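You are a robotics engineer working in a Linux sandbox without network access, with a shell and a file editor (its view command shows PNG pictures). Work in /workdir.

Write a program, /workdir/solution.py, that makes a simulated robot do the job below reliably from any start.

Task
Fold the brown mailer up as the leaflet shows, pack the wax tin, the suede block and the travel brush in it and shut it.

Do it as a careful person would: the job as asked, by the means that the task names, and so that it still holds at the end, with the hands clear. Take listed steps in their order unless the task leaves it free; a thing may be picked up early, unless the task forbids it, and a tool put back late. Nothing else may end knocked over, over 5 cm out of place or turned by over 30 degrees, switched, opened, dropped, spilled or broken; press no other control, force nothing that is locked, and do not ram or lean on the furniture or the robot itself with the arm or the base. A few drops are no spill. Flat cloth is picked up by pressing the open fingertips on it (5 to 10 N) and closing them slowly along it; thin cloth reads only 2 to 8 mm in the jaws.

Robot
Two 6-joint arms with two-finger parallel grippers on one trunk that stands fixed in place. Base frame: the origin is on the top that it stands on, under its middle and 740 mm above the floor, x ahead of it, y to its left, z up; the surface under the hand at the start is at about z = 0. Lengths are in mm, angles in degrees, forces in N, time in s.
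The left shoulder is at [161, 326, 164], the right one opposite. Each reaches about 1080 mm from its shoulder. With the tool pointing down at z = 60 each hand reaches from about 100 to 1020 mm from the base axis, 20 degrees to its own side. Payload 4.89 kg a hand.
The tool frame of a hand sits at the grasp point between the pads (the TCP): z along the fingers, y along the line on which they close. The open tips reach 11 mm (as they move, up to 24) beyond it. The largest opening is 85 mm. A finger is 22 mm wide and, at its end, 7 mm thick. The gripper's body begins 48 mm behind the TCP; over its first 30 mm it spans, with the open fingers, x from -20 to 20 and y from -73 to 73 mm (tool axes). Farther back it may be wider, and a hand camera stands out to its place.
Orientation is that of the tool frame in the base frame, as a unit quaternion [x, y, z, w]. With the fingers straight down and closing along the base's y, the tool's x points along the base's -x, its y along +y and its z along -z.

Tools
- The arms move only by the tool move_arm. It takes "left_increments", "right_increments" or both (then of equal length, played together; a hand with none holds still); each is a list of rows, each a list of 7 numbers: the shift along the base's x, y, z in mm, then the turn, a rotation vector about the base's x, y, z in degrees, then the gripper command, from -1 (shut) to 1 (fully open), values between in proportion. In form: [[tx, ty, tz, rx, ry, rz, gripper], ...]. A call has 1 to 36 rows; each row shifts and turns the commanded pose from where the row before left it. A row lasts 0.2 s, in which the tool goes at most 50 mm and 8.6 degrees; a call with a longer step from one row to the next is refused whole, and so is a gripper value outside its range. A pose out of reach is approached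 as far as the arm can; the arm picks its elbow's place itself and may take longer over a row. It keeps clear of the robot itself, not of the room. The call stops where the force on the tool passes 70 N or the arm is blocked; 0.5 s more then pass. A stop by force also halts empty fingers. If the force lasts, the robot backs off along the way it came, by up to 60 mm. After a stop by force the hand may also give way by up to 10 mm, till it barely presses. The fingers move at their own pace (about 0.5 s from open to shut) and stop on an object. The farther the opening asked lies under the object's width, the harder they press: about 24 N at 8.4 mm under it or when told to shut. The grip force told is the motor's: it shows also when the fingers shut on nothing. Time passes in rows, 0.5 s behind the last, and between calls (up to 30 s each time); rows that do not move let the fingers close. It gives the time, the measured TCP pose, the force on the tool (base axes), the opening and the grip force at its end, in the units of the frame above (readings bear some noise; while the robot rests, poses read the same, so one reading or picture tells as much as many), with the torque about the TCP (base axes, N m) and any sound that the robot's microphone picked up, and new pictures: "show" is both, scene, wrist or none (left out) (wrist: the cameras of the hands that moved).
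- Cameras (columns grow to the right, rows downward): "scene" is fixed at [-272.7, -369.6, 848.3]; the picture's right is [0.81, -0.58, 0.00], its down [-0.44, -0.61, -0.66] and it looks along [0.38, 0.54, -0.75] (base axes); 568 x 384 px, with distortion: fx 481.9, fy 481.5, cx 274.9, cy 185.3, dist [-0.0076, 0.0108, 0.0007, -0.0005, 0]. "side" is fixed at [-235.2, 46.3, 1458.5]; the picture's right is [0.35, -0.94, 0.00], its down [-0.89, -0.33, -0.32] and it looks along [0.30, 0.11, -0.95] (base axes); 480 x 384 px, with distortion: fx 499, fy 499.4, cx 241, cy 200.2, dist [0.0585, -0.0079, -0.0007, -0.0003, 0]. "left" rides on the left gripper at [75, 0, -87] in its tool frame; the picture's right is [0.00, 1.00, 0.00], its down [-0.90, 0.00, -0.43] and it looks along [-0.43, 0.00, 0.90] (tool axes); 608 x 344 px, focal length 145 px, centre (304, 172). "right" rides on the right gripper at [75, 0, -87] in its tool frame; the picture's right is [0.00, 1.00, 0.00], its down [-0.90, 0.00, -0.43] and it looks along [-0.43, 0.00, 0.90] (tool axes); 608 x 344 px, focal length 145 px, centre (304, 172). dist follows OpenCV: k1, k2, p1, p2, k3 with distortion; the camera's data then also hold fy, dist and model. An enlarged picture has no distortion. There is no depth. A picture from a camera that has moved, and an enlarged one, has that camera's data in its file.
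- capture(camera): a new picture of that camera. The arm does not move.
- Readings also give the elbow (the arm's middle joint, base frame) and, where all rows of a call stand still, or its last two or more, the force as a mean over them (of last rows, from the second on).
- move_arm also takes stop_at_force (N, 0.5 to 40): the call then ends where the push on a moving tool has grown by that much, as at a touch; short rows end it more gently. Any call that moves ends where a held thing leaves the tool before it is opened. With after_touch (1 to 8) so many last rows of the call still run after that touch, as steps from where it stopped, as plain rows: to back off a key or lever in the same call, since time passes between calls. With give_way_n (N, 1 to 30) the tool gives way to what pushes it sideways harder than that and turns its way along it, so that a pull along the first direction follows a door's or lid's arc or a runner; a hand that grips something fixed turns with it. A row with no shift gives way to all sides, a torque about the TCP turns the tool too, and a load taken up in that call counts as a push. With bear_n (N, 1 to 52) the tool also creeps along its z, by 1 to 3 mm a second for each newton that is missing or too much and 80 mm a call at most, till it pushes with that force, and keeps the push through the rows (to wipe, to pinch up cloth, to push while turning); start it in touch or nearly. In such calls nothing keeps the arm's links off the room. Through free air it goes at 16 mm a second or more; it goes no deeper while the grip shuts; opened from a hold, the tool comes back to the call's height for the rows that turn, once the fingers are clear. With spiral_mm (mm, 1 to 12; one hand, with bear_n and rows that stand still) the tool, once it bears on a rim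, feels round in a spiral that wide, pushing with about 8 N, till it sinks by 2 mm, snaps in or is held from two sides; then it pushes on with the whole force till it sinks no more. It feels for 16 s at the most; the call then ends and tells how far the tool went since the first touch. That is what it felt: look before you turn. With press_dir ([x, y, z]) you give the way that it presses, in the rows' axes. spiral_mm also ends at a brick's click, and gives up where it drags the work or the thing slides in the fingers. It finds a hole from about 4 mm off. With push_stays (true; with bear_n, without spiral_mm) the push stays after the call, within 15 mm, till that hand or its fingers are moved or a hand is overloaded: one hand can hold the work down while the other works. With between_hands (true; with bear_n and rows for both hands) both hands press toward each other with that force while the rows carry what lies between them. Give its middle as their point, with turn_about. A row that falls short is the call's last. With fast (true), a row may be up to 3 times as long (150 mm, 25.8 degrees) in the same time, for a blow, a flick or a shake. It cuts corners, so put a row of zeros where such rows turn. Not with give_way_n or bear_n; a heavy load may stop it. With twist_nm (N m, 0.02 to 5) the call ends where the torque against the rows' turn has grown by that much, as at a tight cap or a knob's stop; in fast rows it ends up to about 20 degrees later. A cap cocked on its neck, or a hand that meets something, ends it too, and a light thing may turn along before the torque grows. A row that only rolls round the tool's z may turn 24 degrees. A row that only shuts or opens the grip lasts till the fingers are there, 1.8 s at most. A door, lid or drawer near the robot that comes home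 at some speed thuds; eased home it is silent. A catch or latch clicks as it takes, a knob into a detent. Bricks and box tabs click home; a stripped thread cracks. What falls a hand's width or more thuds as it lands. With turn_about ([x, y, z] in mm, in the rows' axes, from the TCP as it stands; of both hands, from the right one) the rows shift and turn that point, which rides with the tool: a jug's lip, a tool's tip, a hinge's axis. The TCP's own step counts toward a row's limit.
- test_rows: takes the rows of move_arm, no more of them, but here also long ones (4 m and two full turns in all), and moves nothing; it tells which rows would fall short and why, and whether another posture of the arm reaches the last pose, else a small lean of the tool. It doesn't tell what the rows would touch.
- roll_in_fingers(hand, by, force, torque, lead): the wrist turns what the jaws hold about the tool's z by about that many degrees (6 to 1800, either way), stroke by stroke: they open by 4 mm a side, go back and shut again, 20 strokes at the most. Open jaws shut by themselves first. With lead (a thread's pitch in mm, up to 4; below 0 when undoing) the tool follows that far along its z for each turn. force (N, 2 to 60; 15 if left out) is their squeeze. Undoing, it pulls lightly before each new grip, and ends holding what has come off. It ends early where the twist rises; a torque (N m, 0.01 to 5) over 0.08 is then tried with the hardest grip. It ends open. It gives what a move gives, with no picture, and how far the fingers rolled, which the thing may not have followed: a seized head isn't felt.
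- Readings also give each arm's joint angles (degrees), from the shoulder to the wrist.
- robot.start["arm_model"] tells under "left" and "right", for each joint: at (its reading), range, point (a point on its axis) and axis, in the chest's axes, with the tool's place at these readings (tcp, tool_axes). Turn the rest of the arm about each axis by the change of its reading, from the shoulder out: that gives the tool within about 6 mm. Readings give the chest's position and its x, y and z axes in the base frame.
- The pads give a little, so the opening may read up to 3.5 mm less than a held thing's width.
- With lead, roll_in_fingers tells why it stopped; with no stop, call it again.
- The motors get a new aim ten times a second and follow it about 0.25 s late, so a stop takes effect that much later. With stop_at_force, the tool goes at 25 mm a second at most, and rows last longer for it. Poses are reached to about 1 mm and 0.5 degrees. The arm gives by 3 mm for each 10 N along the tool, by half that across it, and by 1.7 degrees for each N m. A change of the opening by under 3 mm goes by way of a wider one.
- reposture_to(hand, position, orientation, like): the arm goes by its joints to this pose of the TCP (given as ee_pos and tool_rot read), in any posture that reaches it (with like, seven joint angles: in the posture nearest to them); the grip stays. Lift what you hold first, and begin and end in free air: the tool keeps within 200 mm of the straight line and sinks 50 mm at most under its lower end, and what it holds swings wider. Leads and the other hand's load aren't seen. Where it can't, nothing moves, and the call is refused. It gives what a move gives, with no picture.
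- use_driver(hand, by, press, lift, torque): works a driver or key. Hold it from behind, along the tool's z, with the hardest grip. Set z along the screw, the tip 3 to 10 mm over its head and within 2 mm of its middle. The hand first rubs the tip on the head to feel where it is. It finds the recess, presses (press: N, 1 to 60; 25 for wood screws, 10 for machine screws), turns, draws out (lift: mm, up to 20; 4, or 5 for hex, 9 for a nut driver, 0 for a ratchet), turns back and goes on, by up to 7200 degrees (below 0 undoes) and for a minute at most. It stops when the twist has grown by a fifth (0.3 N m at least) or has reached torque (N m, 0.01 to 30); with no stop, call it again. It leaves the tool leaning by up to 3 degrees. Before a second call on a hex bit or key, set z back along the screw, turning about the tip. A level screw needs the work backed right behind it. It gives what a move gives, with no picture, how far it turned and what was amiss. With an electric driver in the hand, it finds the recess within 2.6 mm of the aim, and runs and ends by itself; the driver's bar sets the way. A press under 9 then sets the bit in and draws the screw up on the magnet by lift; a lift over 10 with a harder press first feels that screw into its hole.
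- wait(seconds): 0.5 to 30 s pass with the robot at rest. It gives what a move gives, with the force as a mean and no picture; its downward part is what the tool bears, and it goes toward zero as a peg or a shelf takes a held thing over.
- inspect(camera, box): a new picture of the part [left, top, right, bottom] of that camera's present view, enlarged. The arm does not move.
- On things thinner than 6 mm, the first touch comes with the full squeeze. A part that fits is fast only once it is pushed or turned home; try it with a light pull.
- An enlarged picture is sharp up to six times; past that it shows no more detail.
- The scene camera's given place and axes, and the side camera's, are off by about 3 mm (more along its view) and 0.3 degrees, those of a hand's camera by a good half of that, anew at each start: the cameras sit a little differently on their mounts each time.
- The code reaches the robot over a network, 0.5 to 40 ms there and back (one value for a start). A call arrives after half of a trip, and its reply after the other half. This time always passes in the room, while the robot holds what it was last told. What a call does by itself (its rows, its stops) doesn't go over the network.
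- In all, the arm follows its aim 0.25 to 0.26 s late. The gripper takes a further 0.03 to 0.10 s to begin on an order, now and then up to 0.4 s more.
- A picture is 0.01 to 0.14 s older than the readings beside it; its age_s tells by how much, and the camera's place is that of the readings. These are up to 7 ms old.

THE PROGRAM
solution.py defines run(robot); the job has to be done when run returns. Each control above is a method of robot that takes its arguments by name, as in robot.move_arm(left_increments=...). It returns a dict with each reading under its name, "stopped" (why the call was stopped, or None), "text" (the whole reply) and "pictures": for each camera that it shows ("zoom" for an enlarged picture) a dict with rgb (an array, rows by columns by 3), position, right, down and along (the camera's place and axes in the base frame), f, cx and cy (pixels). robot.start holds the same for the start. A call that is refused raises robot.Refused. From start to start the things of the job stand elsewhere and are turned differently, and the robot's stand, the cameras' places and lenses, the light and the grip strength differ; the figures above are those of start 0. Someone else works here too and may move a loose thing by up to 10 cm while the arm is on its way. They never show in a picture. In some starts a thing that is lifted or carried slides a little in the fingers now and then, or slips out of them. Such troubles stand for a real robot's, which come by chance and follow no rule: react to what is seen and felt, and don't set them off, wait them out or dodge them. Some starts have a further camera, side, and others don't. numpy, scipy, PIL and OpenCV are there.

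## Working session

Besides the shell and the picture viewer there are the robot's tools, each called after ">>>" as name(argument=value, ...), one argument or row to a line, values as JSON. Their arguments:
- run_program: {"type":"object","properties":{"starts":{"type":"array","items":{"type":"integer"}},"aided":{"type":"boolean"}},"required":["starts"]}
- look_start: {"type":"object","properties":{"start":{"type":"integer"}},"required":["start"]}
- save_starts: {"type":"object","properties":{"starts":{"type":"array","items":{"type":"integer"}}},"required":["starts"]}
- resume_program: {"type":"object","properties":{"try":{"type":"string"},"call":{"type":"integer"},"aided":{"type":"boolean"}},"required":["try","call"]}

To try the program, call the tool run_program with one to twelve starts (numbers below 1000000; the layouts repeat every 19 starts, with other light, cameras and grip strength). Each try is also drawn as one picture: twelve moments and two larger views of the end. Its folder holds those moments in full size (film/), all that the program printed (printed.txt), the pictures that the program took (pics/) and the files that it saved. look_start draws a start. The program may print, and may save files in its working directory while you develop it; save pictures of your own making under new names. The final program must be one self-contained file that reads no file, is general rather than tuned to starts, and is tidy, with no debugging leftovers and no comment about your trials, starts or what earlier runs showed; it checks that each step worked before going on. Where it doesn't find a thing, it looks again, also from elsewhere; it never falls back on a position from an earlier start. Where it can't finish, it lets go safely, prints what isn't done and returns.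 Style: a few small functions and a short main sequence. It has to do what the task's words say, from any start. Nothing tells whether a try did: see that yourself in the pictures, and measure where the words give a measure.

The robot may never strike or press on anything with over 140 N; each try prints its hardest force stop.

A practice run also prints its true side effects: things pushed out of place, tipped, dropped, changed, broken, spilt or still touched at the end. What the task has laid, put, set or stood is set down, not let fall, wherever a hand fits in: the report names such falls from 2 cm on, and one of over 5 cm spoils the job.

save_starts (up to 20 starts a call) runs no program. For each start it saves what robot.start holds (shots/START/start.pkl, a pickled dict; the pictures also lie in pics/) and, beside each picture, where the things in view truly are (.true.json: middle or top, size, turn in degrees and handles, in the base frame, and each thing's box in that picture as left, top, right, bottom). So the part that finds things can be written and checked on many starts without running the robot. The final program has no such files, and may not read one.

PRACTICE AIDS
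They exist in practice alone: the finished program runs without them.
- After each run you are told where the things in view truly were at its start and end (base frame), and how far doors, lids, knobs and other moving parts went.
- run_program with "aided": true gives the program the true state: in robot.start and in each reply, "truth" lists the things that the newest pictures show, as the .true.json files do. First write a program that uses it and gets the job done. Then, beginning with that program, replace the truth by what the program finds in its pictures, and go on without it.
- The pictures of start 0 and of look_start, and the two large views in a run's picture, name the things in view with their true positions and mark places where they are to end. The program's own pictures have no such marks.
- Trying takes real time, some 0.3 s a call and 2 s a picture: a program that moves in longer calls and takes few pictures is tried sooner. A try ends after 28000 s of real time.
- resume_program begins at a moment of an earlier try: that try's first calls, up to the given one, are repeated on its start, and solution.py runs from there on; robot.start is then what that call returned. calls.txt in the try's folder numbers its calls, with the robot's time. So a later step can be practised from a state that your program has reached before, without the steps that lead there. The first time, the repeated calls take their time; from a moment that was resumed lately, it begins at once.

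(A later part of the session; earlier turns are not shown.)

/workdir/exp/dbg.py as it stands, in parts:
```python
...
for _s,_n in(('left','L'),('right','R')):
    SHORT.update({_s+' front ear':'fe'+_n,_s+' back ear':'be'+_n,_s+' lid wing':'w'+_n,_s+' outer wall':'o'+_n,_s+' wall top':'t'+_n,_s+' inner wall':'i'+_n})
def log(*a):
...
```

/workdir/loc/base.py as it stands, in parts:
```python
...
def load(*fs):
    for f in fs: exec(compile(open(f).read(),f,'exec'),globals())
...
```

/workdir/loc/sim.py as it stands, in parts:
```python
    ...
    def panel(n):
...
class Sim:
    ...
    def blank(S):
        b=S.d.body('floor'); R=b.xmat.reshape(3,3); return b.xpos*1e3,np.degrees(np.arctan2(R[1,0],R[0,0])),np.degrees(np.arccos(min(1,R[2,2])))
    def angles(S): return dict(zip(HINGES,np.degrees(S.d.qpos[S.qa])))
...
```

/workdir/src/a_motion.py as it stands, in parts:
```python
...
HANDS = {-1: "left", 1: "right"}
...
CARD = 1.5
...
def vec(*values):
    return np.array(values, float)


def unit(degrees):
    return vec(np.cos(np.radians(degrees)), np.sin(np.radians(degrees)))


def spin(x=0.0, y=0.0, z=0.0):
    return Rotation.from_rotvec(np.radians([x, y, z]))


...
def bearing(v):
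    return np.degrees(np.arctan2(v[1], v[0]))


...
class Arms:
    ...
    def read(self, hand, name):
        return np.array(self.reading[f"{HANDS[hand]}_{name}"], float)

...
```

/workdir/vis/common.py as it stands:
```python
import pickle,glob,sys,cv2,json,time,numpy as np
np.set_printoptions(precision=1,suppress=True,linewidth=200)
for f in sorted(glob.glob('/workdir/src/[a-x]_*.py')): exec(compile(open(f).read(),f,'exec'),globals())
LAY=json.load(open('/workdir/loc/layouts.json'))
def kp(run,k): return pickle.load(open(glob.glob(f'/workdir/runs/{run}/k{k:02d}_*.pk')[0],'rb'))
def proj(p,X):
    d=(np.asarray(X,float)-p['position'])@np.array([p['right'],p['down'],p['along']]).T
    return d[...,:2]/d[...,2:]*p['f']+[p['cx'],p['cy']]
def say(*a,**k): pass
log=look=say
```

View /workdir/v.png

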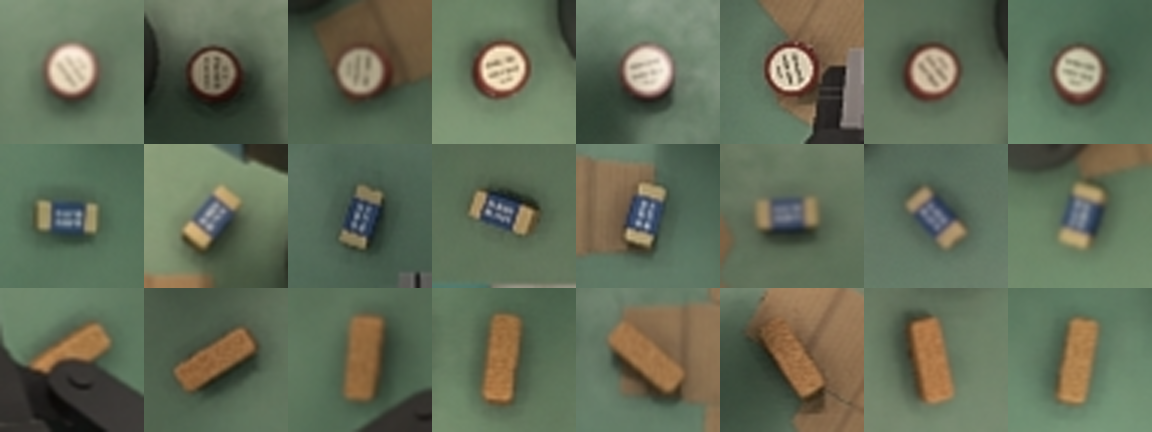

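```bash
cd /workdir/vis; cat > c2.py <<'E'
from common import *
ims=[]
for run,k,c,n in(('032_start26',8,'left','wax tin'),('032_start26',11,'right','travel brush'),('032_start26',6,'right','suede block'),('032_start37',19,'right','travel brush'),('032_start37',18,'left','suede block'),('032_start26',19,'right','wax tin'),('032_start26',1,'left','wax tin'),('032_start25',6,'right','travel brush')):
    d=kp(run,k); p=d['pics'][c]
    if n not in d['truth']: continue
    u,v=proj(p,d['truth'][n]['centre']); ims.append(cv2.resize(cv2.getRectSubPix(p['rgb'],(110,110),(float(np.clip(u,55,553)),float(np.clip(v,55,289)))),(275,275),interpolation=cv2.INTER_CUBIC))
while len(ims)%4: ims.append(ims[0]*0)
cv2.imwrite('/workdir/v.png',np.vstack([np.hstack(ims[i:i+4]) for i in range(0,len(ims),4)])[...,::-1])
F={}
for s in(19,20,27,30,31,32,33,35):
    d=kp(f'031_start{s}',1); L=LAY[str(s%19)]
    for n,part,z,pts in(('brush','cork',22,[(-25,0),(0,0),(25,0)]),('block','blue',16,[(-11,8),(11,8),(11,-8),(-11,-8)]),('block','tan',16,[(23,0),(-23,0)]),('tin','label',17,[(12,12),(-12,-12),(12,-12),(-12,12)]),('tin','red',17,[25*unit(a) for a in range(0,360,45)]),('box','card',1,[(0,0),(60,0),(-60,0),(0,80)]),('tin','table',0,[60*unit(a) for a in range(0,360,45)])):
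        c='right' if L[n][1]<0 else 'left'; p=d['pics'][c]; X=spin(z=L[n][2]).apply([[*q,z] for q in pts])+[*L[n][:2],0]
        v=np.median([cv2.getRectSubPix(p['rgb'],(1,1),tuple(map(float,uv))).ravel() for uv in proj(p,X)],0)+8
        F.setdefault(part,[]).append([100*np.log(v[0]/v[1]),100*np.log(v[1]/v[2]),v[1]-8])
for k,v in F.items(): print(k,' '.join('(%d %d %d)'%tuple(x) for x in v))
E
python3 c2.py
```

```text
cork (24 30 68) (33 43 102) (31 47 106) (33 52 105) (28 42 120) (33 41 109) (34 46 121) (28 45 131)
blue (-7 -9 81) (-3 -10 100) (-16 -23 68) (0 0 77) (-12 -17 116) (0 0 95) (-6 -18 86) (-5 -12 98)
tan (2 27 137) (14 34 165) (8 29 122) (12 25 139) (10 29 154) (10 26 127) (14 26 146) (11 32 166)
label (8 12 217) (9 16 119) (6 14 157) (13 17 178) (6 8 207) (8 11 198) (9 14 185) (3 13 194)
red (17 16 93) (27 22 40) (23 27 61) (31 23 79) (14 12 83) (50 24 47) (24 20 69) (18 19 69)
card (16 33 137) (23 37 117) (21 33 120) (22 34 115) (17 28 106) (20 31 113) (22 27 122) (18 36 111)
table (-16 19 131) (-12 19 90) (-8 24 92) (-16 22 136) (-16 16 126) (0 17 120) (-16 19 113) (-26 20 118)
```

View /workdir/v.png

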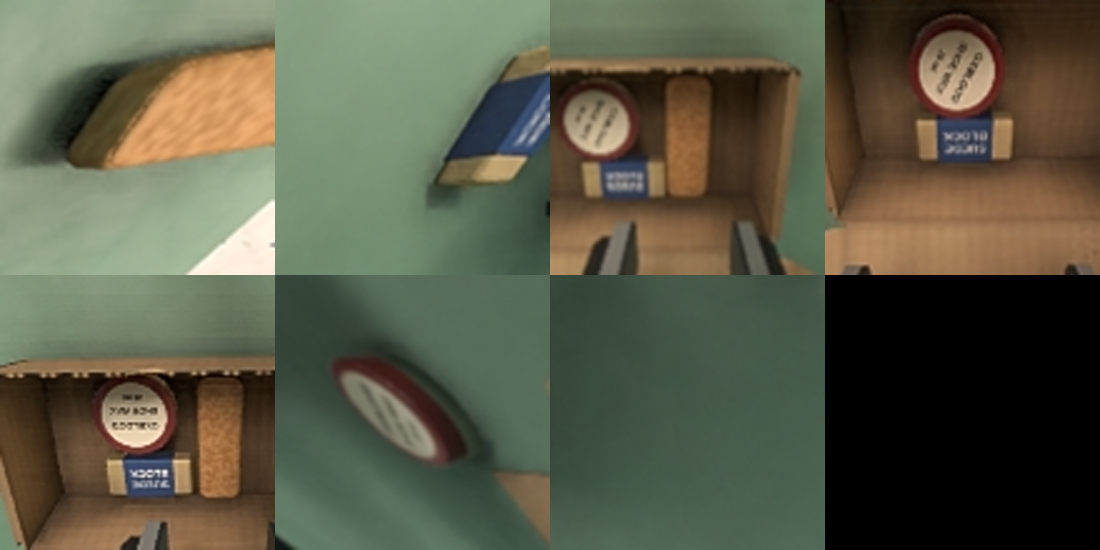

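```bash
cd /workdir; cat > src/b_see.py <<'E'


def both_halves(*outline):
    return [*outline, *((-x, y) for x, y in outline[::-1])]


def blank_panels():
    """Each panel's parent, a point and the direction of its crease, and its outline on the flat blank."""
    ear = [(83.5, 51.5), (125, 51.5), (128.5, 55), (128.5, 93), (103, 107.5), (83.5, 109)]
    wing = [(77.5, 112.5), (90, 116), (100, 121), (110, 128), (120, 138), (131.5, 152), (131.5, 181.5), (77.5, 200)]
    corner = [vec(52, 239.5) + 22 * unit(a) for a in range(0, 91, 15)]
    notch = [vec(0, -110) + 10.5 * unit(a) for a in (0, 30, 60)]
    panels = {"floor": (None, (0, 0), (1, 0), both_halves((85.8, -48.7), (85.8, 48.7))),
              "front": ("floor", (0, -48.7), (-1, 0), both_halves((83.5, -48.7), (83.5, -110), *notch, (0, -99.5))),
              "back": ("floor", (0, 48.7), (1, 0), both_halves((83.5, 48.7), (83.5, 110.4))),
              "lid": ("back", (0, 110.4), (1, 0), both_halves((77.5, 110.4), (77.5, 205.3))),
              "tuck": ("lid", (0, 205.3), (1, 0), both_halves((74, 205.3), *corner))}
    for hand, side in HANDS.items():
        for name, parent, outline in (("front ear", "front", np.multiply(ear, (1, -1))), ("back ear", "back", ear), ("wing", "lid", wing),
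                                      ("wall", "floor", [(85.8, -49), (147.8, -49), (147.8, 49), (85.8, 49)]),
                                      ("rim", f"{side} wall", [(147.8, -47), (152.3, -47), (152.3, 47), (147.8, 47)]),
                                      ("inner", f"{side} rim", [(152.3, -46.5), (213.3, -43.3), (213.3, 43.3), (152.3, 46.5)])):
            panels[f"{side} {name}"] = (parent, (hand * outline[0][0], 0), (0, -hand), np.multiply(outline, (hand, 1)))
    return panels


PANELS = blank_panels()
CREASES = list(PANELS)[1:]


def edge_pairs(outline):
    """Points every few millimetres round an outline, each followed by one a little farther on."""
    points = []
    for a, b in zip(np.array(outline), np.roll(outline, -1, 0)):
        count = int(np.linalg.norm(b - a) / 6)
        points += [a + (b - a) * (k + 0.5 + step) / count for k in range(count) for step in (0, 0.1)]
    return points


CORNERS = [np.array([(*p, 0, 1) for p in panel[3]]) for panel in PANELS.values()]
EDGES = [np.array([(*p, 0, 1) for p in edge_pairs(panel[3])]) for panel in PANELS.values()]


def folded(shape, points):
    """Each panel's points in the base frame, for a shape that gives x, y, yaw and the creases' angles."""
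    frames = {}
    for name, (parent, point, axis, _) in PANELS.items():
        frame = np.eye(4)
        if parent:
            frame[:3, :3] = cv2.Rodrigues(np.radians(shape[name]) * vec(*axis, 0))[0]
            frame[:3, 3] = vec(*point, 0) - frame[:3, :2] @ point
        else:
            frame[:3, :3], frame[:3, 3] = cv2.Rodrigues(np.radians([0, 0, shape["yaw"]]))[0], (shape["x"], shape["y"], CARD / 2)
        frames[name] = frames.get(parent, np.eye(4)) @ frame
    return [p @ frame[:3].T for p, frame in zip(points, frames.values())]


def flat(x, y, yaw):
    return {"x": x, "y": y, "yaw": yaw, **dict.fromkeys(CREASES, 0.0)}


def in_view(picture, points):
    return (points - picture["position"]) @ np.transpose([picture["right"], picture["down"], picture["along"]])


def pixels(picture, seen):
    return seen[..., :2] / np.maximum(seen[..., 2:], 1) * picture["f"] + (picture["cx"], picture["cy"])


def sample(image, where):
    return cv2.remap(image, where.astype(np.float32), None, cv2.INTER_LINEAR, borderValue=0)


def ramp(values, low, high):
    return np.clip((values - low) / (high - low), 0, 1).astype(np.float32)


def tinted(picture):
    """Adds colour maps to a picture. They rest on ratios of the channels, which shade hardly changes."""
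    r, g, b = 100 * np.log(cv2.GaussianBlur(picture["rgb"].astype(np.float32), (0, 0), 0.8) + 8).transpose(2, 0, 1)
    warm, yellow = r - g, g - b
    card = np.clip((warm - 1) / 10, -1, 1) * ramp(np.maximum(yellow, -warm), 8, 16)
    return {**picture, "card": card, "table": ramp(-warm, 2, 8) * ramp(yellow, 6, 12), "red": ramp(warm - yellow, 8, 35),
            "blue": ramp(-yellow, 15, 40), "orange": ramp(warm + yellow, 35, 85), "light": r / 100}


def silhouette(picture, outlines):
    mask = np.zeros(picture["rgb"].shape[:2], np.uint8)
    for outline in outlines:
        seen, kept = in_view(picture, outline), []
        for a, b in zip(seen, np.roll(seen, -1, 0)):
            kept += [a] * int(a[2] > 8) + [a + (b - a) * (8 - a[2]) / (b[2] - a[2] + 1e-9)] * int((a[2] > 8) != (b[2] > 8))
        if kept:
            cv2.fillPoly(mask, [np.int32(8 * pixels(picture, np.array(kept)))], 1, shift=3)
    return mask


def agreement(shape, pictures):
    outlines = folded(shape, CORNERS)
    return sum(float((silhouette(p, outlines) * p["card"]).sum()) for p in pictures)


def edge_errors(picture, outlines, points, reach):
    """How many mm the card's outline lies off the model's, at the points where that shows; and how each change moves them."""
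    seen = in_view(picture, points)
    place, scale = pixels(picture, seen[:, ::2]), seen[0, ::2, 2] / picture["f"]
    normal = (pixels(picture, seen[0, 1::2]) - place[0]) @ [[0, 1], [-1, 0]]
    normal /= np.linalg.norm(normal, axis=1, keepdims=True) + 1e-9
    inside = sample(silhouette(picture, outlines), place[0, :, None] + normal[:, None] * vec(-2.5, 2.5)[:, None]).astype(int) @ (1, -1)
    normal *= inside[:, None]
    steps = np.arange(-reach - 4, reach + 5)
    profile = sample(picture["card"], place[0, :, None] + normal[:, None] * steps[:, None])
    smooth = cv2.blur(profile, (3, 1))
    clear = np.minimum(smooth[:, 1:-7], -smooth[:, 7:-1])
    best = np.argmax(clear - 0.3 * (steps[4:-4] / reach) ** 2, axis=1)
    window = np.take_along_axis(profile, best[:, None] + np.arange(9), axis=1)
    offset = best - reach - 4.5 + ramp(window, -0.3, 0.3).sum(axis=1)
    good = (clear.max(axis=1) > 0.4) & (seen[0, ::2, 2] > 25)
    moves = np.einsum("pni,ni->np", place[1:] - place[0], normal)
    return (offset * scale)[good], (moves * scale[:, None])[good]


def fitted(guess, doubts, pictures):
    """The shape near the guess whose outline best meets the pictures; doubts tells what may be off, and how far."""
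    shape, spread = dict(guess), vec(*doubts.values())
    for reach, near in ((30, 12), (20, 8), (14, 5), (10, 3), (8, 2), (6, 1.5), (6, 1.5)):
        points = np.array([np.vstack(folded({**shape, **change}, EDGES)) for change in [{}, *({k: shape[k] + 0.1} for k in doubts)]])
        errors, moves = map(np.concatenate, zip(*(edge_errors(p, folded(shape, CORNERS), points, reach) for p in pictures)))
        moves, strayed, step = 10 * moves, vec(*(shape[k] - guess[k] for k in doubts)), np.zeros(len(doubts))
        for _ in range(4):
            weighted = moves.T / (1 + ((errors - moves @ step) / near) ** 2) ** 2 / (2 * near) ** 2
            step = np.linalg.solve(weighted @ moves + np.diag(spread ** -2), weighted @ errors - strayed / spread ** 2)
        shape.update({k: shape[k] + change for k, change in zip(doubts, step)})
    return shape, int((np.abs(errors) < 2).sum()), errors
E
cat >> vis/common.py <<'E'
NM={'front wall':'front','back wall':'back','lid':'lid','tuck flap':'tuck'}
for s in('left','right'): NM.update({f'{s} front ear':f'{s} front ear',f'{s} back ear':f'{s} back ear',f'{s} lid wing':f'{s} wing',f'{s} outer wall':f'{s} wall',f'{s} wall top':f'{s} rim',f'{s} inner wall':f'{s} inner'})
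def true_shape(T,last):
    s=dict(last); P={NM[n[13:]]:t for n,t in T.items() if 'now' in t}
    for n,t in P.items(): s[n]=t['now']
    ys=[];cs=[]
    for n,t in P.items():
        if n in('front','back','lid','tuck') or n.endswith(('wall','rim','inner')): ys.append((bearing(t['axis'])-bearing(PANELS[n][2])-s['yaw']+180)%360-180+s['yaw'])
    if ys: s['yaw']=np.mean(ys)
    for n,t in P.items():
        if PANELS[n][0]=='floor': cs.append(np.array(t['pivot'][:2])-spin(z=s['yaw']).apply([*PANELS[n][1],0])[:2])
    if 'brown mailer' in T: cs.append(T['brown mailer']['centre'][:2])
    if cs: s['x'],s['y']=np.mean(cs,0)
    return s
def draw(p,shape,col=(255,255,0)):
    im=p['rgb'].copy(); m=silhouette(p,folded(shape,CORNERS)); im[cv2.morphologyEx(m,cv2.MORPH_GRADIENT,np.ones((2,2),np.uint8))>0]=col; return im
def tile(ims,n=3,f='/workdir/v.png'):
    ims=list(ims)
    while len(ims)%n: ims.append(ims[0]*0)
    cv2.imwrite(f,np.vstack([np.hstack(ims[i:i+n]) for i in range(0,len(ims),n)])[...,::-1])
E
cat > vis/f1.py <<'E'
from common import *
rng=np.random.default_rng(0)
for run in sys.argv[1:]:
    s=flat(240,-10,-90); print(run)
    for f in sorted(glob.glob(f'/workdir/runs/{run}/k*.pk')):
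        d=pickle.load(open(f,'rb')); s=true_shape(d['truth'],s)
        if d['tag']=='item': continue
        pics=[tinted(d['pics'][c]) for c in('left','right')]
        doubts={'x':6,'y':6,'yaw':3,**{k:(6 if abs(s[k])>5 and not k.endswith(('wall','rim','inner')) else 0) for k in CREASES}}; doubts={k:v for k,v in doubts.items() if v}
        g={**s,**{k:s[k]+rng.normal(0,v*.6) for k,v in doubts.items()}}; o=''
        for ps in(pics,pics[:1],pics[1:]):
            t=time.time(); r,n,e=fitted(g,doubts,ps); t=time.time()-t
            E=spin(z=-s['yaw']).apply([r['x']-s['x'],r['y']-s['y'],0]); o+=f" | {E[0]:4.1f} {E[1]:4.1f} {r['yaw']-s['yaw']:4.1f} n{n:3d}/{len(e):3d}"
            if ps is pics: bad=' '.join(f"{''.join(w[0] for w in k.split()) if ' ' in k else k}{r[k]-s[k]:+.0f}" for k in CREASES if abs(r[k]-s[k])>3.5)
        print(f[-10:-3].split('/')[-1].ljust(8),o,bad)
E
cd vis; time python3 f1.py 032_start26
```

```text
032_start26
dragged   |  1.5 -0.6  0.5 n222/344 |  0.4 -0.8  0.5 n146/162 |  1.5 -0.4  0.2 n 86/184 
2_press   |  0.5 -0.9  0.0 n221/306 |  0.0 -1.0  0.1 n124/125 |  1.3 -0.7  0.1 n 93/181 
03_back   |  1.0 -1.1  0.2 n240/268 |  0.0 -1.0  0.1 n137/139 |  1.3 -2.6  0.3 n107/133 lid-6 lbe-4
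04_hold   | -0.3  0.6  0.1 n170/211 | -0.4  1.0  0.1 n 69/ 76 |  2.0  0.5  0.1 n110/134 lid+4
k05_pre   | -0.3  0.7  0.1 n169/214 | -0.3  1.4  0.2 n 71/ 78 |  2.0  0.6  0.1 n112/135 
k06_pre   | -0.5 -0.1  0.2 n204/243 | -0.8  0.9 -0.0 n 69/ 71 |  1.8 -0.8  0.6 n155/170 rfe+7 rbe+6
07_hold   | -0.4  0.8 -0.1 n126/173 | -0.3  1.4  0.2 n 69/ 78 | -0.0  0.6 -1.9 n 68/ 88 lid-7 rfe-4
k08_pre   | -0.8  0.9  0.0 n161/212 | -1.1  1.8  0.3 n107/118 | -0.1 -0.8  0.8 n 61/ 94 tuck+5 lfe+4 rfe-8
k09_pre   | -0.1 -0.8 -0.1 n173/208 | -0.1 -0.7 -0.1 n111/118 |  0.0 -0.9 -0.9 n 60/ 89 lbe+7
10_hold   | -0.5 -0.9 -0.5 n134/159 | -1.3  0.1 -0.0 n 71/ 76 |  0.1 -0.3 -1.0 n 63/ 79 lid+5 lfe+6 rfe+6
11_ears   |  0.0  0.1  0.1 n199/225 | -1.0  0.5  0.3 n 73/ 83 |  0.9 -0.5  0.3 n124/138 lbe+4 rbe-4
k12_pre   |  0.4 -0.4  0.2 n121/136 | -0.3 -0.3  0.2 n 84/ 85 |  1.2  2.1 -0.8 n 41/ 51 
13_hold   | -0.4  0.3  0.0 n200/222 | -1.5  0.6  0.3 n 69/ 69 |  1.4  0.5  0.0 n137/146 lbe-6
k14_pre   | -1.8 -1.6 -0.3 n109/118 | -2.0 -2.1 -0.5 n 49/ 49 | -1.7 -3.1 -0.5 n 65/ 69 lfe+5 rfe+4 rbe+5
15_hold   |  0.3 -0.6 -0.1 n223/239 |  1.7 -0.4 -0.0 n150/161 |  0.6 -1.5  0.4 n 92/ 97 rfe-6
16_TRAY   |  0.8 -1.4  0.1 n397/474 |  0.5 -2.2  0.4 n234/249 |  1.2 -1.0  0.1 n174/225 lfe-6 rfe-4 rbe-6
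_PACKED   |  1.5 -1.3 -0.2 n369/435 |  1.5 -1.7  0.2 n214/233 |  1.2 -1.2 -0.2 n160/208 lfe-4 lbe-6 rfe+6
k21_s     |  0.2 -1.1 -0.5 n352/427 | -0.3 -2.1  0.0 n223/257 |  1.4 -0.5  0.1 n139/185 tuck-5 lfe+4 lbe-6
2_WINGS   | -0.0  0.6  0.5 n310/413 | -0.5  0.1  1.0 n177/261 |  0.1  0.7  0.4 n138/159 lfe-4 lbe-10 lw-6 rfe+4
k23_l     | -0.0 -0.5 -0.4 n424/507 | -0.3 -2.5  0.0 n264/294 | -0.4  0.0  0.1 n181/218 lid+4 lfe-7 rfe-5 rw-4
k24_b     |  1.2 -2.7  0.1 n308/364 |  0.4 -2.6  0.0 n225/254 |  1.2 -3.2  0.4 n 92/ 97 back-5 lid+6 lbe-4 rfe-4 rbe+11
k25_h     |  0.8 -2.5  0.2 n213/231 |  0.2 -2.6 -0.2 n138/152 |  1.0 -5.0  0.5 n 90/ 93 back+4 lid+4 lbe-4 rfe-4 rbe+4
k26_in    |  1.1 -1.5  0.5 n244/263 |  0.8 -1.4  0.4 n120/127 |  2.3 -2.7 -1.0 n114/143 tuck+4 rfe+6
k27_p     |  0.9 -2.0 -0.3 n283/332 |  0.5 -1.9 -0.2 n151/151 |  1.1 -2.5 -0.8 n134/177 tuck-5 rbe-5 rw+8
28_done   |  0.6 -2.0 -0.3 n312/383 |  0.4 -1.9 -0.3 n190/194 |  0.9 -4.1 -0.6 n133/198 tuck-4 lbe-6 rfe+10 rbe+4
real	0m12.049s
user	0m9.106s
sys	0m0.586s
```

```bash
cd /workdir/vis; cat > f2.py <<'E'
from common import *
run=sys.argv[1]; want=sys.argv[2].split(','); s=flat(240,-10,-90); ims=[]
for i,f in enumerate(sorted(glob.glob(f'/workdir/runs/{run}/k*.pk')),1):
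    d=pickle.load(open(f,'rb')); s=true_shape(d['truth'],s)
    for c in('left','right'):
        if f'{i}{c[0]}' in want:
            p=d['pics'][c]; uv=pixels(p,in_view(p,np.array([s['x'],s['y'],40]))); x0,y0=int(np.clip(uv[0]-130,0,608-260)),int(np.clip(uv[1]-100,0,344-200))
            q={**p,'rgb':cv2.resize(p['rgb'][y0:y0+200,x0:x0+260],None,fx=2,fy=2,interpolation=cv2.INTER_CUBIC),'f':p['f']*2,'cx':(p['cx']-x0)*2+.5,'cy':(p['cy']-y0)*2+.5}
            ims.append(draw(q,s))
tile(ims)
E
python3 f2.py 032_start26 1r,16l,20r,24l,25r,28l
```

```text
(no output)
```

View /workdir/v.png

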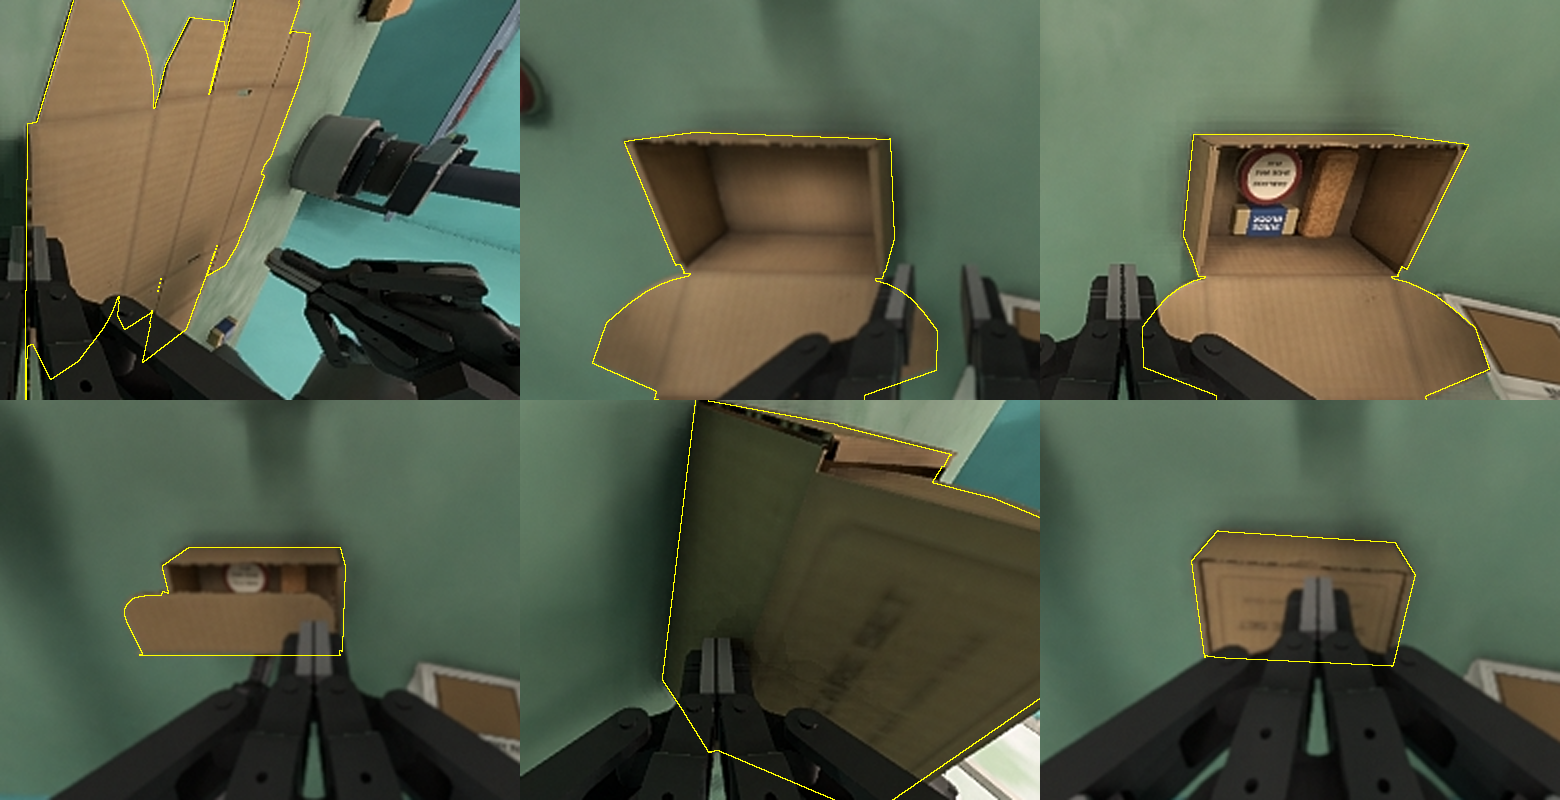

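```bash
cd /workdir/vis; cat > c3.py <<'E'
from common import *
ims=[]
for run in('032_start25','032_start26','032_start36','032_start37'):
    s=flat(240,-10,-90); H=np.zeros((2,140,140))
    for f in sorted(glob.glob(f'/workdir/runs/{run}/k*.pk')):
        d=pickle.load(open(f,'rb')); s=true_shape(d['truth'],s)
        if d['tag']=='item': continue
        for c in('left','right'):
            p=d['pics'][c]; r,g,b=100*np.log(cv2.GaussianBlur(p['rgb'].astype(np.float32),(0,0),.8)+8).transpose(2,0,1); m=silhouette(p,folded(s,CORNERS))
            ins=cv2.erode(m,np.ones((7,7)))>0; out=(cv2.dilate(m,np.ones((25,25)))>0)&(cv2.dilate(m,np.ones((7,7)))==0)
            ins&=cv2.erode(m,np.ones((25,25)))==0
            for i,k in enumerate((ins,out)): H[i]+=np.histogram2d((g-b)[k],(r-g)[k],bins=140,range=[[-40,100],[-70,70]])[0]
    im=np.zeros((140,140,3),np.uint8); im[...,0]=np.clip(np.log1p(H[0])*40,0,255); im[...,1]=np.clip(np.log1p(H[1])*40,0,255); im[40::20,:,2]=120; im[:,10::20,2]=120; im[40,:,2]=255; im[:,70,2]=255
    ims.append(cv2.resize(im[::-1],None,fx=2.5,fy=2.5,interpolation=0))
tile(ims,4)
E
python3 c3.py
```

```text
(no output)
```

View /workdir/v.png

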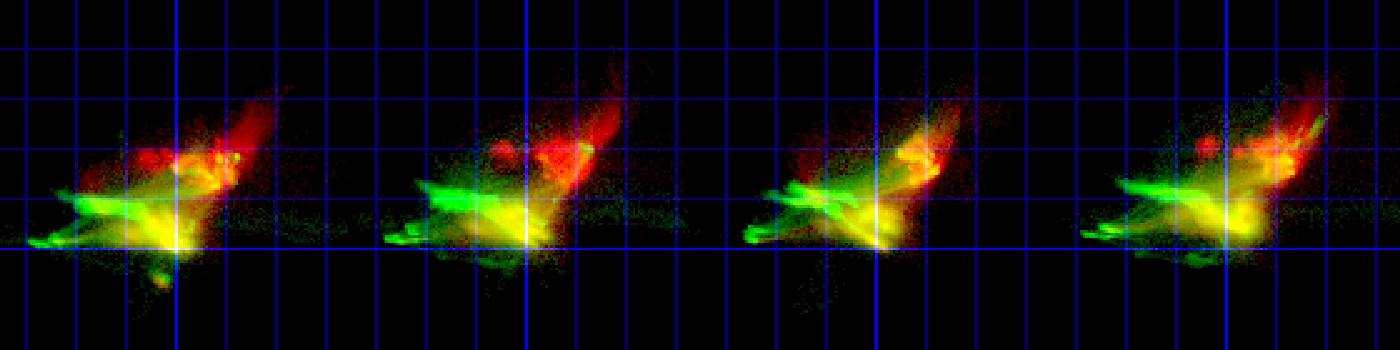

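```bash
cd /workdir; python3 - <<'E'
s=open('src/b_see.py').read()
s=s.replace("""    card = np.clip((warm - 1) / 10, -1, 1) * ramp(np.maximum(yellow, -warm), 8, 16)
""","""    telling = np.maximum(ramp(np.hypot(warm - 2, yellow - 6), 11, 19), ramp(g, 460, 485))
    card = np.clip((yellow + 0.5 * warm - 24) / 12, -1, 1) * telling
""").replace("return (offset * scale)[good]","return (offset * scale - CARD / 3)[good]")
open('src/b_see.py','w').write(s)
E
cat > vis/f1.py <<'E'
from common import *
rng=np.random.default_rng(0); R={}; M={}; Hs={}
for run in('032_start25','032_start26','032_start36','032_start37'):
    s=flat(240,-10,-90)
    for i,f in enumerate(sorted(glob.glob(f'/workdir/runs/{run}/k*.pk'))):
        d=pickle.load(open(f,'rb')); s=true_shape(d['truth'],s)
        if d['tag']=='item' or (run[-2:]=='25' and i>15): continue
        pics=[tinted(d['pics'][c]) for c in('left','right')]
        doubts={'x':6,'y':6,'yaw':3,**{k:(6 if abs(s[k])>5 and not k.endswith(('wall','rim','inner')) and not(i>14 and 'ear' in k) else 0) for k in CREASES}}; doubts={k:v for k,v in doubts.items() if v}
        if i>14: doubts.update(front=1.5,back=3)
        g={**s,**{k:s[k]+rng.normal(0,v*.6) for k,v in doubts.items()}}
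        r,n,e=fitted(g,doubts,pics); E=spin(z=-s['yaw']).apply([r['x']-s['x'],r['y']-s['y'],0])
        R.setdefault((i,d['tag']),[]).append(f"{E[0]:4.1f} {E[1]:4.1f} {r['yaw']-s['yaw']:4.1f} {n:3d} {np.median(e):4.1f}")
        for k in doubts: Hs.setdefault(k,[]).append(r[k]-s[k])
for k,v in R.items(): print(str(k[0]).rjust(2),k[1][:5].ljust(5),' | '.join(v))
print({k:round(float(np.sqrt(np.mean(np.square(v)))),1) for k,v in Hs.items()})
E
cd vis; time python3 f1.py
```

```text
 0 dragg -2.2 -1.1  0.0 263  0.0 |  0.6 -0.4  0.3 236  0.3 | -2.9  0.6  0.5 121  0.4 | -2.4  2.5  0.1 153  0.5
 1 press -3.1 -0.9  0.2 207  0.3 |  0.0 -0.7 -0.0 255  0.2 | -3.9  0.9 -0.2 105  0.1 | -2.4  2.4  0.1 132 -0.0
 2 back  -2.7 -0.2  0.1 208  0.2 |  0.1 -0.7  0.1 244  0.2 | -3.3  3.5 -0.2 156  0.2 | -1.7  2.6  0.2 154  0.5
 3 hold  -0.5 -1.3  0.2 148 -0.1 | -0.3  0.8  0.0 157  0.2 | -1.4 -2.6  0.2 113 -0.1 | -1.0 -2.0  0.0 139  0.1
 4 pre   -0.2 -1.2  0.2 162 -0.1 | -0.1  0.8  0.1 154  0.3 | -1.3 -2.6  0.2 121 -0.1 | -1.3 -1.8  0.0 147  0.1
 5 pre   -1.1 -0.8  0.6 185 -0.2 | -0.0 -0.1  0.4 220  0.2 | -1.1 -1.1  0.2 166 -0.1 | -1.6 -0.9  0.6 147  0.2
 6 hold  -1.4  0.7 -0.8  97 -0.2 | -0.4  0.3  0.0 118  0.0 | -1.1  1.8 -0.5  72 -0.3 | -1.7  0.6  0.7  82 -0.1
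 7 pre   -2.4 -0.1 -0.3 153 -0.2 | -0.9  0.9 -0.1 162  0.1 | -2.4  1.1 -0.3 123 -0.2 | -1.9  1.8  0.2 139  0.0
 8 pre   -1.7 -1.3  0.2 170 -0.3 |  0.2  0.1  0.2 164 -0.2 | -2.2  1.3 -0.1 130 -0.1 | -2.0  1.6  0.2 136  0.2
 9 hold  -1.9  0.3 -0.9 123 -0.1 | -0.5 -0.6 -0.3 133  0.3 | -1.4 -1.1  0.9  97 -0.0 | -2.2  1.6 -0.7 106  0.0
10 ears  -1.9 -1.1 -0.1 172 -0.0 | -0.1  0.2  0.0 197  0.2 | -1.8  0.7 -0.7 162 -0.2 | -1.5  2.0 -0.4 151  0.0
11 pre   -1.5  0.4 -0.3 115 -0.2 | -0.9  1.7 -0.6 122 -0.0 |  0.3  1.0 -0.0  91 -0.0 |  0.9 -0.8  0.8 105  0.1
12 hold  -1.4 -0.4  0.1 169  0.1 | -0.2  0.9  0.1 202  0.3 | -0.7 -0.8  0.8 128  0.1 | -3.5  1.4 -0.3 136  0.4
13 pre    0.6 -1.6 -0.2 119 -0.3 | -1.1  1.3  0.7 118 -0.0 | -0.5  0.7  0.5 102  0.2 | -1.8  1.3  0.0 113  0.1
14 hold  -0.7 -1.5  0.0 173 -0.0 |  0.1 -0.5 -0.2 221 -0.0 | -1.4 -0.6  0.4 179  0.1 | -0.5  0.4  0.3 159  0.5
15 TRAY   0.6 -1.3 -0.2 366  0.1 | -0.2 -1.1  0.2 401  0.4 |  1.9 -1.3 -0.8 239  0.7 |  3.2 -1.0 -0.4 320  0.3
19 PACKE  0.9 -0.9 -0.0 336  0.4 |  3.3 -0.5 -0.0 339  0.4
20 s     -0.2 -1.0 -0.4 352  0.3 |  3.7 -1.1 -0.1 293  0.1
21 WINGS -1.7  1.1  0.2 342  0.2 |  0.1  1.8 -0.8 266  0.3
22 l      0.2 -0.6 -0.5 357  0.1 |  1.8  1.2 -0.4 340  0.4
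23 b      0.8 -1.9  0.0 381  0.2 | -2.1 -2.4  0.2 312  0.5
24 h      0.5 -2.0  0.2 317  0.2 | -2.0 -2.2  0.4 256  0.5
25 in     0.7 -1.1  0.4 299 -0.1 | -2.2 -1.0  0.4 262  0.4
26 p      0.6 -1.4 -0.2 329  0.2 | -1.0 -1.1  0.5 261  0.2
27 done   0.5 -1.4 -0.2 392  0.3 |  1.0 -1.3 -0.1 347  0.7
{'x': 1.3, 'y': 1.7, 'yaw': 0.4, 'tuck': 3.2, 'back': 2.5, 'lid': 3.3, 'left back ear': 3.7, 'right back ear': 3.5, 'front': 1.7, 'left front ear': 2.7, 'right front ear': 3.9, 'right wing': 3.2, 'left wing': 4.7}
real	0m16.447s
user	0m14.942s
sys	0m1.230s
```

```bash
cd /workdir; python3 - <<'E'
s=open('src/b_see.py').read()
s=s.replace('''def pixels(picture, seen):''','''def remounted(picture, errors):
    """The picture with its camera shifted and turned along its own axes, by those errors that are listed for its hand."""
    error = [errors.get((picture["hand"], i), 0.0) for i in range(6)]
    axes = np.array([picture["right"], picture["down"], picture["along"]])
    turned = spin(*error[3:]).as_matrix().T @ axes
    return {**picture, "position": picture["position"] + error[:3] @ axes, **dict(zip(("right", "down", "along"), turned))}


def pixels(picture, seen):''')
s=s.replace('''def edge_errors(picture, outlines, points, reach):''','''def edge_errors(picture, shapes, points, reach):''').replace('''    seen = in_view(picture, points)
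    place,''','''    seen = np.array([in_view(remounted(picture, shape), p) for shape, p in zip(shapes, points)])
    mask = silhouette(remounted(picture, shapes[0]), folded(shapes[0], CORNERS))
    place,''').replace("sample(silhouette(picture, outlines), place","sample(mask, place")
s=s.replace('''        points = np.array([np.vstack(folded({**shape, **change}, EDGES)) for change in [{}, *({k: shape[k] + 0.1} for k in doubts)]])
        errors, moves = map(np.concatenate, zip(*(edge_errors(p, folded(shape, CORNERS), points, reach) for p in pictures)))''','''        shapes = [shape, *({**shape, k: shape[k] + 0.1} for k in doubts)]
        points = [np.vstack(folded(s, EDGES)) for s in shapes]
        errors, moves = map(np.concatenate, zip(*(edge_errors(p, shapes, points, reach) for p in pictures)))''')
open('src/b_see.py','w').write(s)
E
cat >> vis/common.py <<'E'
def pics_of(d): return [tinted({**d['pics'][c],'hand':h}) for h,c in HANDS.items() if c in d['pics']]
CAMD={(h,i):(2 if i<3 else .2) for h in HANDS for i in range(6)}
def true_mount(run,ks=range(0,15)):
    s=flat(240,-10,-90); data=[]
    for i,f in enumerate(sorted(glob.glob(f'/workdir/runs/{run}/k*.pk'))):
        d=pickle.load(open(f,'rb')); s=true_shape(d['truth'],s)
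        if i in ks and d['tag']!='item': data.append((s,pics_of(d)))
    m=dict.fromkeys(CAMD,0.)
    for near in(4,2,1.5,1):
        E=[];J=[]
        for s,ps in data:
            pts=np.vstack(folded(s,EDGES)); sh=[{**s,**m},*({**s,**m,k:m[k]+.1} for k in m)]
            for p in ps: e,j=edge_errors(p,sh,[pts]*13,10); E.append(e); J.append(j*10)
        e=np.concatenate(E); J=np.vstack(J); w=J.T/(1+(e/near)**2)**2/16; sp=vec(*CAMD.values())
        st=np.linalg.solve(w@J+np.diag(sp**-2),w@e-vec(*m.values())/sp**2); m={k:m[k]+x for k,x in zip(m,st)}
    return m
E
cd vis; python3 - <<'E'
s=open('f1.py').read()
s=s.replace("    s=flat(240,-10,-90)\n","    s=flat(240,-10,-90); m=true_mount(run); print(np.round(vec(*m.values()),2).tolist())\n").replace("pics=[tinted(d['pics'][c]) for c in('left','right')]","pics=[remounted(p,m) for p in pics_of(d)]")
open('f1.py','w').write(s)
E
time python3 f1.py
```

```text
[-0.16, -0.14, 3.23, -0.25, -0.02, -0.14, -0.97, -1.17, -3.02, -0.29, -0.04, 0.2]
[-0.61, 0.61, 0.2, 0.01, 0.01, 0.09, -0.18, -0.89, 1.72, -0.05, -0.08, 0.02]
[0.07, -0.65, 4.7, -0.03, 0.09, -0.02, -0.47, -0.23, -4.34, -0.25, 0.15, 0.03]
[-0.93, 0.17, 3.41, 0.17, 0.02, 0.18, 1.35, 0.2, -3.66, -0.07, -0.06, -0.1]
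 0 dragg -0.3 -0.3  0.1 324 -0.2 |  0.4  0.2  0.3 318  0.3 | -0.7 -0.5 -0.0 321  0.3 | -0.2  0.1 -0.1 323  0.4
 1 press -1.1 -0.3  0.2 287  0.0 |  0.0  0.1 -0.1 297  0.1 | -0.4 -0.2  0.0 290  0.1 | -0.2  0.3 -0.1 281  0.3
 2 back  -1.3 -0.2  0.2 268 -0.0 | -0.1  0.1  0.1 249  0.2 | -1.0 -0.4  0.1 268  0.2 | -0.5  0.2  0.3 238  0.4
 3 hold   0.6 -0.6 -0.1 177  0.1 |  0.4 -0.1 -0.0 178  0.2 |  0.5 -1.0  0.1 171  0.0 | -0.3 -1.1  0.1 170  0.3
 4 pre    0.8 -0.6 -0.1 172  0.1 |  0.5 -0.1  0.0 179  0.3 |  0.6 -1.0  0.0 177  0.1 | -0.1 -1.0  0.2 172  0.2
 5 pre   -0.0 -0.6  0.1 227  0.1 |  0.7 -0.3  0.3 226  0.2 |  1.0 -0.9 -0.1 211 -0.0 |  0.1 -1.5  0.8 178  0.2
 6 hold  -0.4  0.3 -0.1 121  0.0 | -0.1 -0.3 -0.1 134 -0.2 | -0.5 -0.1 -0.2 124  0.0 |  0.2 -0.2  0.0 128 -0.1
 7 pre   -0.7  0.2  0.0 166 -0.2 | -0.3  0.1 -0.2 180  0.1 | -0.4  0.0 -0.2 170  0.0 | -0.2 -0.1  0.1 176  0.1
 8 pre   -0.1 -0.4  0.2 186 -0.2 |  0.1 -0.0 -0.1 178 -0.2 | -0.3  0.1  0.0 190  0.2 | -0.4 -0.1 -0.0 181  0.2
 9 hold  -0.0 -0.1 -0.2 137  0.1 | -0.3 -0.1  0.1 154  0.1 |  0.2 -0.4 -0.1 145  0.1 | -0.6  0.2 -0.1 146  0.2
10 ears  -0.1 -0.2 -0.1 199 -0.1 |  0.0 -0.0  0.1 197  0.2 | -0.1 -0.1 -0.1 199 -0.1 | -0.3  0.2  0.0 189  0.2
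11 pre   -0.9  0.3 -0.3 126 -0.3 | -0.3  0.3 -0.0 124 -0.1 | -0.1  0.0 -0.3 125 -0.0 |  0.5 -2.4  0.7 120  0.2
12 hold   0.3 -0.3 -0.2 212  0.0 |  0.5  0.4  0.1 194  0.3 |  1.0  0.1  0.0 213  0.1 | -0.5  0.7  0.2 195  0.4
13 pre    1.1 -1.7 -0.6 111 -0.2 | -0.4 -0.8  0.0 111 -0.0 | -0.7 -0.5 -0.4 128  0.2 | -1.9 -0.8 -0.2 124  0.2
14 hold  -0.3 -0.2  0.1 208 -0.0 |  0.5 -0.3 -0.3 227 -0.0 | -0.7 -0.3  0.2 229  0.2 | -0.2 -0.2 -0.2 199  0.4
15 TRAY   0.1 -0.7  0.3 475  0.2 |  0.8 -0.8  0.2 402  0.3 |  0.5 -1.5  0.1 374  0.4 | -0.0 -1.7 -0.1 346  0.6
19 PACKE  1.4 -0.6 -0.1 373  0.4 |  0.3 -1.3 -0.0 350  0.7
20 s      0.8 -0.8 -0.2 373  0.2 | -0.9 -1.3 -0.2 353  0.4
21 WINGS -0.7  0.8  0.1 371  0.2 | -1.6  0.8 -0.5 341  0.3
22 l      1.0  0.0 -0.4 460  0.3 | -1.1 -0.5 -0.9 424  0.5
23 b      0.6 -1.5  0.0 422  0.2 | -0.2 -1.8  0.2 403  0.7
24 h      0.2 -1.6  0.2 317 -0.0 | -0.2 -2.6  0.3 288  0.5
25 in     0.6 -0.7  0.3 300 -0.3 | -0.4 -1.5  0.3 285  0.4
26 p      0.7 -1.4 -0.2 337 -0.1 |  0.2 -1.3  0.0 301  0.5
27 done   0.8 -0.9 -0.2 401  0.1 |  0.1 -2.2 -0.4 359  0.7
{'x': 0.9, 'y': 0.6, 'yaw': 0.2, 'tuck': 3.1, 'back': 1.4, 'lid': 2.3, 'left back ear': 3.4, 'right back ear': 3.5, 'front': 1.5, 'left front ear': 2.5, 'right front ear': 3.9, 'right wing': 3.0, 'left wing': 4.8}
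real	1m1.404s
user	0m20.364s
sys	0m37.199s
```

```bash
cd /workdir/vis; sed -i 's|offset \* scale - CARD / 3|offset * scale - CARD / 2|' ../src/b_see.py; sed -i '1i import os; os.environ["OPENBLAS_NUM_THREADS"]="1"' common.py; python3 -c "
from common import *
for k,v in LAY.items(): print(k,*[str(v[n]).replace(' ','') for n in('box','leaf','tin','block','brush')])"; cat ../loc/kin.py | grep -n "LEAF\|MAST" | head -4 | cut -c1-260
```

```text
0 [52,166,-126] [517,552,-87] [133,-148,-144] [291,280,-93] [379,-31,124]
1 [132,63,-86] [493,354,-77] [81,-286,-180] [24,269,140] [289,-278,122]
2 [178,-49,-85] None [40,-263,-80] [199,252,-19] [308,-275,135]
3 [203,14,-86] [514,441,-81] [69,-250,-54] [81,182,167] [217,-138,168]
4 [142,94,-98] [487,505,-84] [285,-159,-108] [294,257,-54] [129,-193,142]
5 [108,169,-99] [477,597,-73] [139,-119,87] [280,325,92] [302,-36,-74]
6 [163,-5,-83] [452,511,-88] [376,-193,-117] [61,273,-143] [38,-258,-72]
7 [145,49,-99] [500,378,-103] [158,-215,175] [83,279,0] [4,-167,9]
8 [98,-184,-65] [521,217,-77] [194,-340,-7] [241,96,160] [357,-335,175]
9 [154,-21,-60] [487,422,-104] [171,-174,70] [160,335,-14] [172,-293,63]
10 [200,42,-90] [475,472,-90] [120,-162,-101] [181,374,127] [28,-180,-127]
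11 [222,-91,87] None [122,287,106] [248,-439,70] [22,124,173]
12 [184,44,-92] [445,458,-94] [62,-213,104] [199,245,164] [187,-145,49]
13 [153,-58,-120] None [310,-226,14] [115,152,-87] [112,-213,33]
14 [154,-6,109] None [117,281,-142] [189,-296,42] [212,389,12]
15 [102,-136,89] None [225,109,-31] [264,-401,-141] [34,151,-175]
16 [39,-176,107] None [5,141,75] [179,-364,-18] [118,247,-10]
17 [170,-51,-98] None [170,-331,-122] [19,195,42] [317,-308,89]
18 [163,87,-98] [459,447,-94] [214,-307,135] [220,367,-56] [356,-197,-60]
20:MAST=[(np.array([0,0,0.]),np.array([0,0,30.]),48,'foot'),(np.array([-60,0,75.]),np.array([35,0,75.]),25,'bracket'),(np.array([10,0,80.]),np.array([-110,0,850.]),20,'pole')]
21:LEAF=[]
24:    LEAF+=[np.array([cx,cy,0])+p*u+(-96+125*t)*b+[0,0,265*t] for p in np.linspace(-210,210,22) for t in np.linspace(0,1,14)]
25:LEAF=np.array(LEAF)
```

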